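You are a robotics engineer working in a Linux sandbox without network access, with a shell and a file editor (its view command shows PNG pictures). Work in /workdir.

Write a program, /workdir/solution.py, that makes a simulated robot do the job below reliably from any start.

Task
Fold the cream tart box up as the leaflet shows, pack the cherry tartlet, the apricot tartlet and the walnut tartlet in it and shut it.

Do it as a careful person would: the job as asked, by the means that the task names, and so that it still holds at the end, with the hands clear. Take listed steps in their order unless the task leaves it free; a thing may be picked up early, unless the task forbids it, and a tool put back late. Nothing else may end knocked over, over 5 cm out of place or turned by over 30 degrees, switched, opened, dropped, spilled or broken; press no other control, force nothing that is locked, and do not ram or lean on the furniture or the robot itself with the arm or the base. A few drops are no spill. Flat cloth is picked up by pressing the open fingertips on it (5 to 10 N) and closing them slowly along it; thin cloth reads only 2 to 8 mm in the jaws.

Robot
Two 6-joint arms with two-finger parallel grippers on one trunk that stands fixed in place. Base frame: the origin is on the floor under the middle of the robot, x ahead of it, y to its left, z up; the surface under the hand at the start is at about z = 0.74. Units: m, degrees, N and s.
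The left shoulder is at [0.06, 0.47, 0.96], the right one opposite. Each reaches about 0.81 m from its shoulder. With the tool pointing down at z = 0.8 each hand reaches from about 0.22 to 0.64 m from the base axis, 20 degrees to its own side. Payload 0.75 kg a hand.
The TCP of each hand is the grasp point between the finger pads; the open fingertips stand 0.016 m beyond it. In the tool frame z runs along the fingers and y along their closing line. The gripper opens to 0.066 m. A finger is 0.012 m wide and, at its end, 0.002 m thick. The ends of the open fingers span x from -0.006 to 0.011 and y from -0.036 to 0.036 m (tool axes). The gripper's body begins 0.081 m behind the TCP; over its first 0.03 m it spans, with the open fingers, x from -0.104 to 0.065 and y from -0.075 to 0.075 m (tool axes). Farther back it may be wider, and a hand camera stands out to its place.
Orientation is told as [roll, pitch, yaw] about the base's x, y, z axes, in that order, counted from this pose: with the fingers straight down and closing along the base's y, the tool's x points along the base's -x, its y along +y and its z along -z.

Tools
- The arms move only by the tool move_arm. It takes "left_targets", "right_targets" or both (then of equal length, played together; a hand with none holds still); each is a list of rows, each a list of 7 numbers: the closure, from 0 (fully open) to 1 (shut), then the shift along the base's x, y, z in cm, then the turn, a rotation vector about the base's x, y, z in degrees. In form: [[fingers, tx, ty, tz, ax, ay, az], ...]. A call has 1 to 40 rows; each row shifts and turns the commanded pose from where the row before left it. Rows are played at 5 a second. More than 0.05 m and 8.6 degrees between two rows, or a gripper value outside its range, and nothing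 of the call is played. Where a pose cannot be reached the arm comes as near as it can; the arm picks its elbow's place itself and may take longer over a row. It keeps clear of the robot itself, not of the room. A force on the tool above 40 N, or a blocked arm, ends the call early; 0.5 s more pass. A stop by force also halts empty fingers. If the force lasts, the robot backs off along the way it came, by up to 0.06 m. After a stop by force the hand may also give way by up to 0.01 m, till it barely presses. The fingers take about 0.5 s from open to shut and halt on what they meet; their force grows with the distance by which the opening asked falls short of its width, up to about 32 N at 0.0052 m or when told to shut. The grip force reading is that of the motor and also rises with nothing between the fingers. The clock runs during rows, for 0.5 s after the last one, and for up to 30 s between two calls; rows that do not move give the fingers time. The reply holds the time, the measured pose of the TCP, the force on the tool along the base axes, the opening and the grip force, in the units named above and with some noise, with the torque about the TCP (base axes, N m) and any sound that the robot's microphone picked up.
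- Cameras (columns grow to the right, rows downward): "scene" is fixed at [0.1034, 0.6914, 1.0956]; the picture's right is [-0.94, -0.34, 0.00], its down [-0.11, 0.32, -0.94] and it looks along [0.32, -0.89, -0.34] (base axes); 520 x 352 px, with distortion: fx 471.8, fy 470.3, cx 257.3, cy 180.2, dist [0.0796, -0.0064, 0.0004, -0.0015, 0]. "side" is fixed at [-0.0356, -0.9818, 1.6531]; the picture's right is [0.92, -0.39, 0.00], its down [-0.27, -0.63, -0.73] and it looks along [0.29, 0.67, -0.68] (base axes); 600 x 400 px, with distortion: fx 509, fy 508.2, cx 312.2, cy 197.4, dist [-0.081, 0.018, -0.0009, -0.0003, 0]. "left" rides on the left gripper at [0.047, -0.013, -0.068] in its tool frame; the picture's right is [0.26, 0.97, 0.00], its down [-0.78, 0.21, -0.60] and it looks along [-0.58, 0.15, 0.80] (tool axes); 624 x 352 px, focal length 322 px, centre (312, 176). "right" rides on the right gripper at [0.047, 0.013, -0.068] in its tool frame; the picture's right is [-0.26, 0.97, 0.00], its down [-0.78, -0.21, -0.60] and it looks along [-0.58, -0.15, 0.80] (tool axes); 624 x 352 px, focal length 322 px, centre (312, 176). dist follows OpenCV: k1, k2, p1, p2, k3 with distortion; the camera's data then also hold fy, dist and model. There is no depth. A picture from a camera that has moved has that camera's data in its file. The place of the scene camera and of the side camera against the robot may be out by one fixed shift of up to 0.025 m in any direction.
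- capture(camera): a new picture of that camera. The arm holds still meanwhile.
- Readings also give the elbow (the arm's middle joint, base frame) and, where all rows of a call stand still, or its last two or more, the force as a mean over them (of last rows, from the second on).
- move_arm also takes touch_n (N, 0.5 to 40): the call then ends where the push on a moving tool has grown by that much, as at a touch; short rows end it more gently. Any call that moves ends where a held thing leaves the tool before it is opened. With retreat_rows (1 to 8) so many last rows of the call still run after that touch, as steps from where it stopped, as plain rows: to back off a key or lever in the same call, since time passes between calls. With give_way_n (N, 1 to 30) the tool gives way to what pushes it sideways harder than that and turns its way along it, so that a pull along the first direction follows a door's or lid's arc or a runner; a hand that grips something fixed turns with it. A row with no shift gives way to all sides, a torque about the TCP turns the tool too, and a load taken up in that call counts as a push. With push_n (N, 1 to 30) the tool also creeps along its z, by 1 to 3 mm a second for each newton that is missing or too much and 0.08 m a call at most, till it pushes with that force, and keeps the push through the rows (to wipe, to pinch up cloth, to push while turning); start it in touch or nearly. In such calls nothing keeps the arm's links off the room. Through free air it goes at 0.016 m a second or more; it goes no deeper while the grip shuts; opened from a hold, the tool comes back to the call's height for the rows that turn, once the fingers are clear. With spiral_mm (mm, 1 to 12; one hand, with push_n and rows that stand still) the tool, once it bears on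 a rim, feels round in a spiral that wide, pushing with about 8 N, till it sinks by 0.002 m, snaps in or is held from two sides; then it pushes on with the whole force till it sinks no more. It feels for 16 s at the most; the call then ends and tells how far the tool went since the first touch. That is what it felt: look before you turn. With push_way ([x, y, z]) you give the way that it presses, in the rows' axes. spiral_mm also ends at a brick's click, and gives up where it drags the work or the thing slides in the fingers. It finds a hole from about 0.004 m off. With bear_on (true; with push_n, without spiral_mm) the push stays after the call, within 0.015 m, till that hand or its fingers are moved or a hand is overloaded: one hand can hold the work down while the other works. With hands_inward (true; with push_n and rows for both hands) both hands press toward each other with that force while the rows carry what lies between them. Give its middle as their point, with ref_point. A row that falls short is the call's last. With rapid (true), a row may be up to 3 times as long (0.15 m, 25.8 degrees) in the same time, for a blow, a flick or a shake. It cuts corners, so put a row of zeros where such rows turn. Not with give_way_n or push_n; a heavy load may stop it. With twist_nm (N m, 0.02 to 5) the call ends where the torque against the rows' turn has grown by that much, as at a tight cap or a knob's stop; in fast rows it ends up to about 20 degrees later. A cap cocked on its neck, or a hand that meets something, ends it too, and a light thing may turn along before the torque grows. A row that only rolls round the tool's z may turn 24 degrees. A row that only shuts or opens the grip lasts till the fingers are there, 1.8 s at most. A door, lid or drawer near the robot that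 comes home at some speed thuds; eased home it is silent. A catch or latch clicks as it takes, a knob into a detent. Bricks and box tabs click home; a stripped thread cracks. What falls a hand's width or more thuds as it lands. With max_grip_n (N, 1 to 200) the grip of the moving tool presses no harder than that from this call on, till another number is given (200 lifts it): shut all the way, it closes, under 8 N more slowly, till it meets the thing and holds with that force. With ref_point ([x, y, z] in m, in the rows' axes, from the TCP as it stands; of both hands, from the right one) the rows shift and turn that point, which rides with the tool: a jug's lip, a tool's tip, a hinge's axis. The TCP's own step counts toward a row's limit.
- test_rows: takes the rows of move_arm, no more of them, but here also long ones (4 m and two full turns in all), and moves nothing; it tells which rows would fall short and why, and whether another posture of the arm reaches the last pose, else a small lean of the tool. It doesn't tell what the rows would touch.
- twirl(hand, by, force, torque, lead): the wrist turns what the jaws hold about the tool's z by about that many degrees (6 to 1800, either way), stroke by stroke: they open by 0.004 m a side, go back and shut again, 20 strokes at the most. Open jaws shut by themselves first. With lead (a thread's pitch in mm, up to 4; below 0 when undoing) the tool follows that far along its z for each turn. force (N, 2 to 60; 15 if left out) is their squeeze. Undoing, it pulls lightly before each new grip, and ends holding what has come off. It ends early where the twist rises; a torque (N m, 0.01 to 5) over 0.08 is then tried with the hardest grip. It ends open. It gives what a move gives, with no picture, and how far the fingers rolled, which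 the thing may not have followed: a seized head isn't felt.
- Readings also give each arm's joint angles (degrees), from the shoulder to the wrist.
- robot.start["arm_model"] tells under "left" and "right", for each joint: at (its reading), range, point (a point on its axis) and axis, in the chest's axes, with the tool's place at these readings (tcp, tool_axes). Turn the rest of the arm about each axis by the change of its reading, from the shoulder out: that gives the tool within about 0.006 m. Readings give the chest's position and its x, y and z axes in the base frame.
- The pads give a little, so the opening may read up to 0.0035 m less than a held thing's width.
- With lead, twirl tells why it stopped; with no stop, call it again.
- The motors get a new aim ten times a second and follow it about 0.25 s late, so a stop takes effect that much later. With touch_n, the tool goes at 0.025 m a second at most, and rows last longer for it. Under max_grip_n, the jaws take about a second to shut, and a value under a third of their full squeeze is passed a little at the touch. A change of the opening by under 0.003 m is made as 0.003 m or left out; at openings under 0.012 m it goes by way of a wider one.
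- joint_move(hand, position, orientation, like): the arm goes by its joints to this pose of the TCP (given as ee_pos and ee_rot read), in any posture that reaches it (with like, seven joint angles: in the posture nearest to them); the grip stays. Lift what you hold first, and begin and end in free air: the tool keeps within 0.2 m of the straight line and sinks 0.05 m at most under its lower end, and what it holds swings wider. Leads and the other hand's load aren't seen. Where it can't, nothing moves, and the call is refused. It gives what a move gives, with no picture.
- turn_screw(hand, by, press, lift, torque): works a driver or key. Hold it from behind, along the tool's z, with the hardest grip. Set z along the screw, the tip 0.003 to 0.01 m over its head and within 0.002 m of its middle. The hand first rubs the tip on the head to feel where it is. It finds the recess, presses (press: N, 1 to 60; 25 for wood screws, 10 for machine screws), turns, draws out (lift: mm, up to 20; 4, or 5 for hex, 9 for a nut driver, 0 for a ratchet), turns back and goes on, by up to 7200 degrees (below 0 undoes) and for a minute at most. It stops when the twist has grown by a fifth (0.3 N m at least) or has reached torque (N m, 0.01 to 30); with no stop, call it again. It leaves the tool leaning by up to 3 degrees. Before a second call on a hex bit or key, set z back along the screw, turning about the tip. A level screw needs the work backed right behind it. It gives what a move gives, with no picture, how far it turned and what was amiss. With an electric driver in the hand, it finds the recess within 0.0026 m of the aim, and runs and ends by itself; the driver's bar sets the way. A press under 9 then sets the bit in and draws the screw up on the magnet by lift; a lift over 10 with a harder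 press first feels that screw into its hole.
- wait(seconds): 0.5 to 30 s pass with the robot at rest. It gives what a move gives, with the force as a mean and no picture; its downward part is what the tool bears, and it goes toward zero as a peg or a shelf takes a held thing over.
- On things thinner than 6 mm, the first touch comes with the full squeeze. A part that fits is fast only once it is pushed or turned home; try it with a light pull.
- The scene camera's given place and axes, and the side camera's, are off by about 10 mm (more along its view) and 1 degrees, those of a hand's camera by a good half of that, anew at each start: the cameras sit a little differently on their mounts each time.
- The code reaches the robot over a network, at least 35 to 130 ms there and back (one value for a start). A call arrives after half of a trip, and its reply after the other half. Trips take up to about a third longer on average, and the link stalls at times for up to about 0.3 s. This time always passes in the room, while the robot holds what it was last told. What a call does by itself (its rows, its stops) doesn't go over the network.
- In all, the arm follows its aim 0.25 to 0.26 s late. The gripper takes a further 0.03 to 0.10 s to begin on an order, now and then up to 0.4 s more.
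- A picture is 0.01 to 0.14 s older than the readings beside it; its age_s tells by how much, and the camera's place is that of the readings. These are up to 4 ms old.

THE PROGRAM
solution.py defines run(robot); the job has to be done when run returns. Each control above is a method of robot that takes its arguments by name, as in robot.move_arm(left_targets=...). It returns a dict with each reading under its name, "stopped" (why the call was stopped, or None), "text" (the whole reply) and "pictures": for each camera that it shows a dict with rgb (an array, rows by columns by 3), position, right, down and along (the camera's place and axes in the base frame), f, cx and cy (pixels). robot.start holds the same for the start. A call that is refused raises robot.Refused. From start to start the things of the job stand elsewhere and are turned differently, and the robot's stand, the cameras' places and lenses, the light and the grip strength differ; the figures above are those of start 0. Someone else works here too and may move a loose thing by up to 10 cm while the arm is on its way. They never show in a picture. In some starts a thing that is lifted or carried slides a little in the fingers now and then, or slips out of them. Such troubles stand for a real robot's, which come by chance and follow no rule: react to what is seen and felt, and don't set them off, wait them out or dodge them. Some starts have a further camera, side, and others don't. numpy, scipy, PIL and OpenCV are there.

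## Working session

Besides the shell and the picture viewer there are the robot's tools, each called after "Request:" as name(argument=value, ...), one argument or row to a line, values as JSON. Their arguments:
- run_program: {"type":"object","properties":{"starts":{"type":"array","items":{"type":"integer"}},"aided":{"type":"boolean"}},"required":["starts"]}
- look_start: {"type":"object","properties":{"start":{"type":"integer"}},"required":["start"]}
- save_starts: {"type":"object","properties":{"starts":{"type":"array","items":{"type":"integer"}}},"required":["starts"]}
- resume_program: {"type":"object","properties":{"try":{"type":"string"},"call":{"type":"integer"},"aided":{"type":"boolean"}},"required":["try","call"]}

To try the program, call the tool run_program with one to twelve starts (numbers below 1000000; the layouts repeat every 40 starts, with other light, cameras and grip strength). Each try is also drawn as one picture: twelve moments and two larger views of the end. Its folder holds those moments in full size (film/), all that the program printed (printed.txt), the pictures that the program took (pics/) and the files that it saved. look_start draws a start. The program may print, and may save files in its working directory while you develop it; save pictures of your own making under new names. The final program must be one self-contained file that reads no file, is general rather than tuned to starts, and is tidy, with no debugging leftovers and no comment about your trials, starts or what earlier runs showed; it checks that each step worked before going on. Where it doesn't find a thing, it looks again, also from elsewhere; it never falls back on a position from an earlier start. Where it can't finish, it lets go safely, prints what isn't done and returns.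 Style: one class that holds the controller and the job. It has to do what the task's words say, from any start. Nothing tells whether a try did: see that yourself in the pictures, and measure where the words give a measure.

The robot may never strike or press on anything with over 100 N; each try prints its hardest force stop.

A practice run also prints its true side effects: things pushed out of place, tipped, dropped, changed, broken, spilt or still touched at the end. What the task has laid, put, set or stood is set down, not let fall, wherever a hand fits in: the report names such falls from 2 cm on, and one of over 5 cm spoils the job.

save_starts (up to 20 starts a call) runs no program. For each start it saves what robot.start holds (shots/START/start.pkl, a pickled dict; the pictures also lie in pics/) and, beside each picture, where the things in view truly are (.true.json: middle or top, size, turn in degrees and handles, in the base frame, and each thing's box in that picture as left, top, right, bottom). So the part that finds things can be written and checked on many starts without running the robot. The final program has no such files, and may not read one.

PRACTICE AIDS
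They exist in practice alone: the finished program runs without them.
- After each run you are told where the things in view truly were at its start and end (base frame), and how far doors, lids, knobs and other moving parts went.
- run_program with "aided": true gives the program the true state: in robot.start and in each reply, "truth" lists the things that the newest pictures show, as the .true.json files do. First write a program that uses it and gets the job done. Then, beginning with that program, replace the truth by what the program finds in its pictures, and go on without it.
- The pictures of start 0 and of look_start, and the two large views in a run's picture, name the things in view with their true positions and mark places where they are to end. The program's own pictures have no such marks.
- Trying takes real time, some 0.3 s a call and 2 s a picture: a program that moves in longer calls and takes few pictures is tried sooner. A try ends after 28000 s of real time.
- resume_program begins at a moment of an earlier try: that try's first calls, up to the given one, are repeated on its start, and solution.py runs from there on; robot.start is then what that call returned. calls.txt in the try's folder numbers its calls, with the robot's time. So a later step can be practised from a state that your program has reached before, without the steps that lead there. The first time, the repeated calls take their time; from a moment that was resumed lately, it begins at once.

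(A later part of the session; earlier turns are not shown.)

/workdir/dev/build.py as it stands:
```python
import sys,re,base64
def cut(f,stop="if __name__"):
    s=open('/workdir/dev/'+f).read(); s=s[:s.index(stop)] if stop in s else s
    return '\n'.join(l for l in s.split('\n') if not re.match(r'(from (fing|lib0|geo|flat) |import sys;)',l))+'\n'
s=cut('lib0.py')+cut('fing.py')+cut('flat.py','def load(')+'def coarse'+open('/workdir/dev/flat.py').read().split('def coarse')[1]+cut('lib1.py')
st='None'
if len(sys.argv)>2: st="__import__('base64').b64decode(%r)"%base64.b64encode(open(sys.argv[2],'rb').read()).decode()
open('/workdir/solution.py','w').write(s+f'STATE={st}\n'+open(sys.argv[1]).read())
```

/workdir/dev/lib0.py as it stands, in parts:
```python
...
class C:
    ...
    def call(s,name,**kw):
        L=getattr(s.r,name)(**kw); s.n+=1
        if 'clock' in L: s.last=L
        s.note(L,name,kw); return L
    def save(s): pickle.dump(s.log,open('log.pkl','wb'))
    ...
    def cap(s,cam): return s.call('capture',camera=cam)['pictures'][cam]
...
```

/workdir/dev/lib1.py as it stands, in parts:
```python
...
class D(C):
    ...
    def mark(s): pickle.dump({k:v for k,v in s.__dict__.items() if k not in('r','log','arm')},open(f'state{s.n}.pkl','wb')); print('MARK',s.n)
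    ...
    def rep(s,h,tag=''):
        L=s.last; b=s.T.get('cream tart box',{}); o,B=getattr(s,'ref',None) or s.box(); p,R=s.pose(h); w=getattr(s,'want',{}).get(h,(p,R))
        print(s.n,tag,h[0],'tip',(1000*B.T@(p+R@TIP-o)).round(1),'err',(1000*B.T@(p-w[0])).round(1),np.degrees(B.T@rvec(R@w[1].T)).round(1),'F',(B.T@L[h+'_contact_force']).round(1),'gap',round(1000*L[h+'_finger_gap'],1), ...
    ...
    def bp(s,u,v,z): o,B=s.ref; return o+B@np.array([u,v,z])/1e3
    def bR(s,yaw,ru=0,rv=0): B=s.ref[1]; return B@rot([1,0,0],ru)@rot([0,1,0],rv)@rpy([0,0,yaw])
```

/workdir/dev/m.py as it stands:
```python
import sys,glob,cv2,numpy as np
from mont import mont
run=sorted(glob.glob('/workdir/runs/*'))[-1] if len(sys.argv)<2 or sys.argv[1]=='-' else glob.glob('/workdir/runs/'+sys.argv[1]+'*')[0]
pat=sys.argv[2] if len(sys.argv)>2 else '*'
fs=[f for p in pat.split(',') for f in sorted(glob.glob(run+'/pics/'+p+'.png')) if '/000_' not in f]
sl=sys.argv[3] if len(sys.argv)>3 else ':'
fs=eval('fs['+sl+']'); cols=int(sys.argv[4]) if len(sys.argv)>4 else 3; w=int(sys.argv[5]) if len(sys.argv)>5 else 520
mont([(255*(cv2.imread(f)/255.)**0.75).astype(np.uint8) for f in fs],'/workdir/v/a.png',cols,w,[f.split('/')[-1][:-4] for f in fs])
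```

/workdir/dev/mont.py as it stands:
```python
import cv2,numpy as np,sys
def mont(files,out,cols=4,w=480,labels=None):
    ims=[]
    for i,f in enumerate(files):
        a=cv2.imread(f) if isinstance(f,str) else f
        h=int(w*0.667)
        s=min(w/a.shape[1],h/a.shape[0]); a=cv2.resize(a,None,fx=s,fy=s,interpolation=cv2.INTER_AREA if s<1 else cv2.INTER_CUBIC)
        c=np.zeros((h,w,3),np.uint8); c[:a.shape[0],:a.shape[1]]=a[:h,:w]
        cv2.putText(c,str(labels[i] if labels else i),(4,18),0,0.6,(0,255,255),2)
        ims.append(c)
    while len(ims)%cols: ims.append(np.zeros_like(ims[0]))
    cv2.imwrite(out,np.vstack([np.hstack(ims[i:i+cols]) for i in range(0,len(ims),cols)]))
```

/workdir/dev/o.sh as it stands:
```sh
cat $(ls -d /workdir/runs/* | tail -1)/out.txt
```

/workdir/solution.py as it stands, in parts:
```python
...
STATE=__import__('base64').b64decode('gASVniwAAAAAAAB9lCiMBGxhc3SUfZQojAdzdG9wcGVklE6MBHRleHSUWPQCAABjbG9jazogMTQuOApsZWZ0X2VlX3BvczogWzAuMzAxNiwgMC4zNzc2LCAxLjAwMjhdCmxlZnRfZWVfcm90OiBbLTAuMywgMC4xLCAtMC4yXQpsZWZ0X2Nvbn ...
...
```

View /workdir/v/a.png

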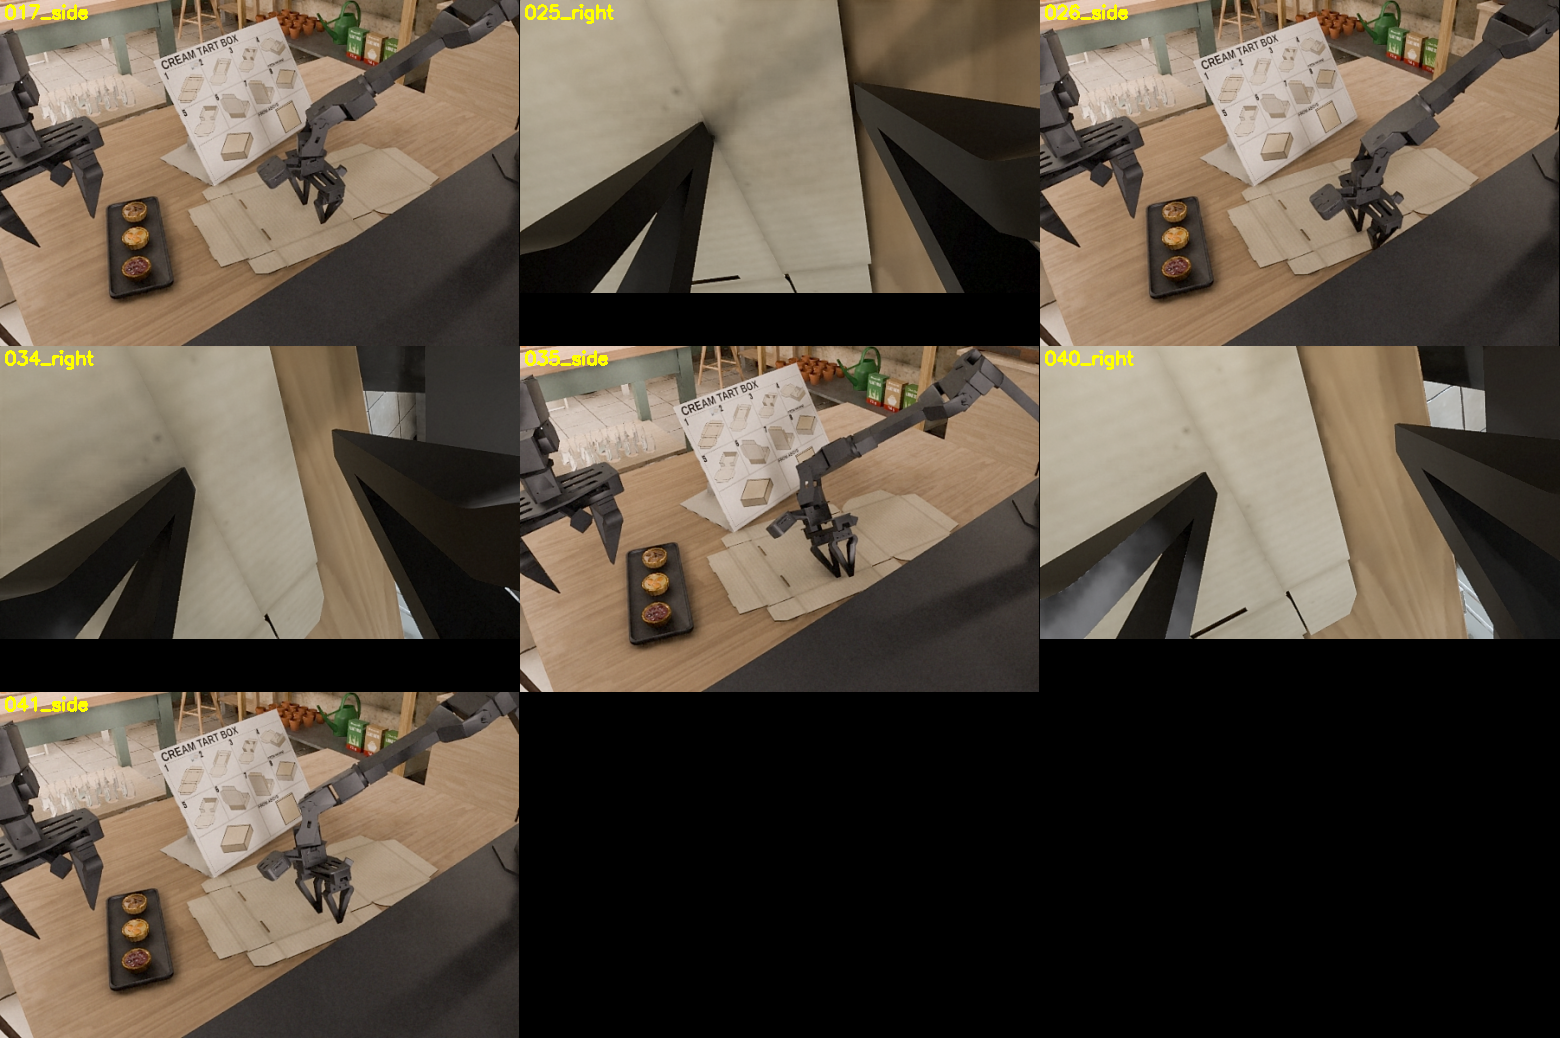

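```bash
cd /workdir && cat > dev/e3.py <<'E'
def run(robot):
    c=D(robot,STATE); h='right'
    def P(lean,gap,z,ui=-86,cmd=None):
        R=c.bR(90,0,lean); return (c.bp(ui,-10,z)+R@[0,gap/2,0],R,cmd or gap)
    c.run(h,[P(-2,0.066,30)],hold=2); c.run(h,[P(-2,0.066,12)],hold=2)
    c.run(h,[P(-2,0.066,-1)],hold=2,tag='press'); c.mark()
    c.run(h,[P(-2,0.060,-1,cmd=0.052)+(3,)],hold=5,tag='close',max_grip_n=5); c.cap(h)
    for lean,z in((5,1),(12,1),(20,1),(30,1),(40,1)):
        c.run(h,[P(lean,0.059,z,cmd=0.052)+(3,)],hold=1,tag=f'lean{lean}')
    c.cap(h); c.cap('side')
    c.run(h,[P(40,0.066,1)+(3,)],hold=3,tag='open')
    c.run(h,[P(0,0.066,80,-110)+(3,)],hold=3,tag='up')
    c.call('wait',seconds=5); c.rep(h)
    c.cap(h); c.cap('side')
    c.save()
E
python3 dev/build.py dev/e3.py runs/006_start8/state13.pkl
```

```text
(no output)
```

Request:
resume_program(
  try="006_start8",
  call=13,
  aided=true,
)

```text
start 8: the program ran to its end; ended at 38 s after 17 calls; force stops 0; side effects: none; picture: runs/008_start8/film.png
truly, at the start (base frame, m): cream tart box middle [0.391, -0.061, 0.741], turned 169.0 degrees; cherry tartlet middle [0.416, 0.274, 0.754], turned -110.0 degrees; cream tart box inside top [0.391, -0.063, 0.743], turned 169.0 degrees; apricot tartlet middle [0.492, 0.242, 0.754], turned -70.0 degrees; walnut tartlet middle [0.567, 0.21, 0.754], turned -30.0 degrees; cream tart box right side middle [0.271, -0.039, 0.741], turned to 0.0 degrees (shut 90.0, open 0.0); cream tart box back wall middle [0.37, -0.176, 0.741], turned to -0.0 degrees (shut 90.0, open 0.0); black baking tray middle [0.492, 0.242, 0.746], turned -110.0 degrees; cream tart box right back ear middle [0.25, -0.153, 0.741], turned to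 0.0 degrees (shut 90.0, open 0.0); cream tart box inner wall middle [0.423, 0.109, 0.741], turned to 0.0 degrees (shut 90.0, open 0.0); cream tart box front wall middle [0.413, 0.054, 0.741], turned to -0.0 degrees (shut 90.0, open 0.0); cream tart box right front ear middle [0.292, 0.077, 0.741], turned to -0.0 degrees (shut 90.0, open 0.0); cream tart box left side middle [0.512, -0.083, 0.741], turned to 0.0 degrees (shut 90.0, open 0.0); cream tart box wall top middle [0.418, 0.082, 0.741], turned to -0.0 degrees (shut 90.0, open 0.0); cream tart box left back ear middle [0.491, -0.198, 0.741], turned to 0.0 degrees (shut 90.0, open 0.0); cream tart box lid middle [0.35, -0.285, 0.741], turned to 0.0 degrees (shut 90.0, open 0.0)
truly, at the end (base frame, m): cream tart box middle [0.388, -0.061, 0.742], turned 170.0 degrees; cherry tartlet middle [0.416, 0.274, 0.754], turned -110.0 degrees; cream tart box inside top [0.388, -0.062, 0.743], turned 170.0 degrees; apricot tartlet middle [0.492, 0.242, 0.754], turned -70.0 degrees; walnut tartlet middle [0.567, 0.21, 0.754], turned -30.0 degrees; cream tart box right side middle [0.267, -0.039, 0.742], turned to 0.0 degrees (shut 90.0, open 0.0); cream tart box right back ear middle [0.247, -0.154, 0.742], turned to 0.0 degrees (shut 90.0, open 0.0); cream tart box right front ear middle [0.288, 0.076, 0.742], turned to 0.0 degrees (shut 90.0, open 0.0); cream tart box back wall middle [0.367, -0.176, 0.742], turned to -0.0 degrees (shut 90.0, open 0.0); cream tart box front wall middle [0.408, 0.054, 0.742], turned to 0.0 degrees (shut 90.0, open 0.0); cream tart box wall top middle [0.413, 0.082, 0.742], turned to -0.0 degrees (shut 90.0, open 0.0); cream tart box right lid wing middle [0.237, -0.269, 0.742], turned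 to 0.0 degrees (shut 90.0, open 0.0); cream tart box inner wall middle [0.418, 0.11, 0.742], turned to -0.0 degrees (shut 90.0, open 0.0); cream tart box lid middle [0.348, -0.285, 0.741], turned to 0.0 degrees (shut 90.0, open 0.0); cream tart box left side middle [0.509, -0.082, 0.742], turned to 0.0 degrees (shut 90.0, open 0.0); cream tart box left back ear middle [0.488, -0.197, 0.742], turned to 0.0 degrees (shut 90.0, open 0.0)
truly, parts that move: cream tart box right side turns from 90 (shut) to 0 (open) degrees: 0 at the start, 0 to 8.3 on the way, 0 at the end; cream tart box back wall turns from 90 (shut) to 0 (open) degrees: -0 at the start, -0 to -0 on the way, -0 at the end; cream tart box right back ear turns from 90 (shut) to 0 (open) degrees: 0 at the start, 0 to 0 on the way, 0 at the end; cream tart box inner wall turns from 90 (shut) to 0 (open) degrees: 0 at the start, 0 to 0 on the way, -0 at the end; cream tart box front wall turns from 90 (shut) to 0 (open) degrees: -0 at the start, -0 to -0 on the way, 0 at the end; cream tart box right front ear turns from 90 (shut) to 0 (open) degrees: -0 at the start, -0 to -0 on the way, 0 at the end; cream tart box left side turns from 90 (shut) to 0 (open) degrees: 0 at the start, 0 to 0 on the way, 0 at the end; cream tart box wall top turns from 90 (shut) to 0 (open) degrees: -0 at the start, -0 to -0 on the way, -0 at the end
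```

```bash
cd /workdir && dev/o.sh; python3 dev/m.py
```

```text
14  r tip [-120.4  -14.7   17. ] err [ -1.4  -4.4 -11.9] [-1.1  0.3  0.4] F [ 1.3  5.6 -2.9] gap 65.9 0.2   | box [0. 0. 1.] 169.0 0 {}
15  r tip [-119.2  -10.3   11.7] err [-0.2 -0.4  0.9] [ 0.3 -0.2  0.2] F [1.4 1.5 1.6] gap 65.9 0.1   | box [0. 0. 1.] 169.0 0 {}
16 press r tip [-119.   -10.5    2.3] err [-0.1 -0.5  4.4] [ 0.2 -0.3  0.1] F [0.3 0.4 7.4] gap 65.9 0.1   | box [0. 0. 1.] 169.0 0 {}
MARK 16
17 close r tip [-117.7  -10.1    2.2] err [-1.9 -0.2  4.3] [ 0.3 -0.4  0.2] F [ 0.1 -2.1 12. ] gap 59.1 6.5   | box [-1.  1.  1.] 170.0 0 {}
19 lean5 r tip [-117.5  -10.1    5.8] err [-2.3 -0.2  2.3] [ 0.5 -0.7  0.2] F [-2.2 -5.8  7.1] gap 58.9 5.7   | box [-1.  1.  1.] 170.0 0 {'right side': 8.3}
20 lean12 r tip [-116.4   -9.6    9.2] err [-1.7  0.2  2.2] [ 0.5 -0.3 -0.1] F [-0.5 -2.8  6.2] gap 52.8 0.1   | box [-2.  1.  1.] 170.0 0 {}
21 lean20 r tip [-115.1   -9.5   12.9] err [-1.5  0.3  1.9] [ 0.4 -0.4 -0.3] F [-1.7 -4.4  7.6] gap 52.8 0.0   | box [-2.  1.  1.] 170.0 0 {}
22 lean30 r tip [-113.4   -9.6   17.6] err [-1.9  0.3  1.9] [ 0.4 -0.3 -0.5] F [-1.8 -2.9  6.2] gap 52.8 0.1   | box [-2.  1.  1.] 170.0 0 {}
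23 lean40 r tip [-110.6   -9.7   21.9] err [-2.   0.1  2. ] [ 0.1 -0.2 -0.5] F [-2.1 -3.5  5.6] gap 52.8 0.0   | box [-3.  0.  1.] 170.0 0 {}
26 open r tip [-114.7   -9.8   25.6] err [-3.2  0.2  3.2] [-0.1  0.9 -0.4] F [ 2.7  1.4 10.2] gap 64.0 0.1   | box [-3.  0.  1.] 170.0 0 {}
27 up r tip [-145.2  -11.8   69.3] err [ -2.1  -1.5 -10.7] [-1.   0.5  0.7] F [ 2.1  6.9 -1.2] gap 65.5 0.0   | box [-3. -1.  2.] 170.0 0 {}
28  r tip [-145.2  -11.8   69.3] err [ -2.1  -1.5 -10.7] [-1.   0.5  0.7] F [ 1.6  7.3 -2.9] gap 65.5 0.0   | box [-3. -1.  2.] 170.0 0 {}
```

```bash
cd /workdir; ls; ls dev runs; wc -l dev/*.py; cat dev/lib0.py
```

```text
dev
pics
runs
shots
solution.py
start0
v
dev:
an1.py
an2.py
an3.py
an4.py
an5.py
an6.py
an7.py
base0.py
build.py
calib.pkl
e2.py
e3.py
fing.py
fing2.py
fing3.py
flat.py
flines.pkl
geo.py
lib0.py
lib1.py
m.py
mont.py
o.sh
poses.json
summ.py
truthgeo.py

runs:
003_start8
004_start19
004_start6
004_start8
005_start8
006_start8
007_start8
008_start8
   16 dev/an1.py
   13 dev/an2.py
   13 dev/an3.py
   16 dev/an4.py
   15 dev/an5.py
   40 dev/an6.py
   21 dev/an7.py
   21 dev/base0.py
    8 dev/build.py
   21 dev/e2.py
   15 dev/e3.py
   85 dev/fing.py
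   25 dev/fing2.py
   45 dev/fing3.py
   77 dev/flat.py
   16 dev/geo.py
   77 dev/lib0.py
   60 dev/lib1.py
    8 dev/m.py
   12 dev/mont.py
    8 dev/summ.py
   19 dev/truthgeo.py
  631 total
import numpy as np, cv2, time, pickle
from scipy.spatial.transform import Rotation as Rot
np.set_printoptions(suppress=True,linewidth=200,precision=4)
R0=np.diag([-1.,1,-1])
HANDS=('left','right')
def rpy(r): return Rot.from_euler('xyz',r,degrees=True).as_matrix()@R0
def rot(axis,deg): return Rot.from_rotvec(np.radians(deg)*np.asarray(axis,float)/np.linalg.norm(axis)).as_matrix()
def rvec(R): return Rot.from_matrix(R).as_rotvec()
JI=[0,1,3,4,5,6]
class Arm:
    def __init__(s,m,chest=(0,0,0.96)):
        s.at=np.radians(np.array(m['at'])[JI]); s.lim=np.radians(np.array(m['range'])[JI])
        s.pt=np.array(m['point'])[JI]+chest; s.ax=np.array(m['axis'])[JI]; s.ax/=np.linalg.norm(s.ax,axis=1)[:,None]
        s.tcp=np.array(m['tcp'])+chest; s.R=Rot.from_matrix(np.array(m['tool_axes']).T).as_matrix()
    def fk(s,q):
        Rs=Rot.from_rotvec(s.ax*(q-s.at)[:,None]).as_matrix()
        R=np.eye(3); t=np.zeros(3); P=np.zeros((6,3)); A=np.zeros((6,3))
        for i in range(6):
            P[i]=R@s.pt[i]+t; A[i]=R@s.ax[i]
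            t=t+R@(s.pt[i]-Rs[i]@s.pt[i]); R=R@Rs[i]
        p=R@s.tcp+t
        return p,R@s.R,np.vstack([np.cross(A,p-P).T,A.T]),P
    def ik(s,p,R,q,n=40):
        q=q.copy(); W=np.array([1,1,1,.2,.2,.2])
        for i in range(n):
            a,B,J,_=s.fk(q); e=np.r_[p-a,rvec(R@B.T)]*W
            if np.linalg.norm(e)<1e-5: break
            J=J*W[:,None]; d=np.linalg.solve(J.T@J+1e-5*np.eye(6),J.T@e)
            q=np.clip(q+d*min(1,0.4/np.abs(d).max()),s.lim[:,0],s.lim[:,1])
        return q,np.linalg.norm(e)
class C:
    def __init__(s,robot):
        s.r=robot; s.last=robot.start; s.log=[]; s.n=0
        s.arm={h:Arm(robot.start['arm_model'][h]) for h in HANDS} if 'arm_model' in robot.start else None
        s.p={h:np.array(s.last[h+'_ee_pos']) for h in HANDS}
        s.R={h:rpy(s.last[h+'_ee_rot']) for h in HANDS}
        s.g={'left':0,'right':0}; s.T={}; s.note(robot.start,'start',{})
    def note(s,L,name,kw):
        for t in L.get('truth',[]): s.T[t['name'].replace('cream tart box ','')]=t
        s.log.append(dict(n=s.n,name=name,kw=kw,L={k:v for k,v in L.items() if k!='pictures'},p=dict(s.p),R=dict(s.R),g=dict(s.g)))
    def call(s,name,**kw):
        L=getattr(s.r,name)(**kw); s.n+=1
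        if 'clock' in L: s.last=L
        s.note(L,name,kw); return L
    def save(s): pickle.dump(s.log,open('log.pkl','wb'))
    def q(s,h): return np.radians(np.array(s.last[h+'_joint angles'])[JI])
    def pos(s,h): return np.array(s.last[h+'_ee_pos'])
    def ori(s,h): return rpy(s.last[h+'_ee_rot'])
    def cap(s,cam): return s.call('capture',camera=cam)['pictures'][cam]
    def ang(s): return {k:t['now'] for k,t in s.T.items() if 'now' in t and abs(t['now'])>0.5}
    def box(s):
        b=s.T['cream tart box']; a=np.radians(b['yaw']-180)
        for k,sg in(('front wall',1),('back wall',-1)):
            if k in s.T and 0: pass
        u=np.array([np.cos(a),np.sin(a),0]); return np.array([*b['centre'][:2],0.74]),np.array([u,[-u[1],u[0],0],[0,0,1]]).T
    def rep(s,h,tag=''):
        L=s.last
        b=s.T.get('cream tart box',{})
        print(s.n,tag,h[0],'p',(1000*s.pos(h)).round(1),'err',(1000*(s.pos(h)-s.p[h])).round(1),'rerr',np.degrees(rvec(s.ori(h)@s.R[h].T)).round(1),'F',L[h+'_contact_force'],'gap',round(1000*L[h+'_finger_gap'],1),L[h+'_grasp_force'],L['stopped'] or '',L['clock'],b.get('centre'),b.get('yaw'),b.get('tilt'),s.ang())
    def path(s,h,poses,hold=0,tag='',**kw):
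        rows=[]
        for p,R,g in poses:
            rows.append([float(g),*map(float,100*(p-s.p[h])),*map(float,np.degrees(rvec(R@s.R[h].T)))])
            s.p[h],s.R[h],s.g[h]=np.array(p),R,g
        rows+=[[float(s.g[h]),0,0,0,0,0,0]]*hold
        for i in range(0,len(rows),40):
            L=s.call('move_arm',**{h+'_targets':rows[i:i+40]},**kw)
            if L['stopped']: break
        s.rep(h,tag)
        return L
    def go(s,h,p=None,R=None,g=None,step=0.03,astep=7,n=1,**kw):
        p=s.p[h] if p is None else np.array(p,float); R=s.R[h] if R is None else R; g=s.g[h] if g is None else g
        d=p-s.p[h]; w=rvec(R@s.R[h].T)
        n=max(n,int(np.ceil(max(np.linalg.norm(d)/step,np.degrees(np.linalg.norm(w))/astep))))
        return s.path(h,[(s.p[h]+d*k/n,Rot.from_rotvec(w*k/n).as_matrix()@s.R[h],s.g[h]+(g-s.g[h])*k/n) for k in range(1,n+1)],**kw)
    def reach(s,h,p,R):
        q,e=s.arm[h].ik(np.array(p),R,s.q(h)); return e<1e-4 and q[2]>np.radians(18)
```

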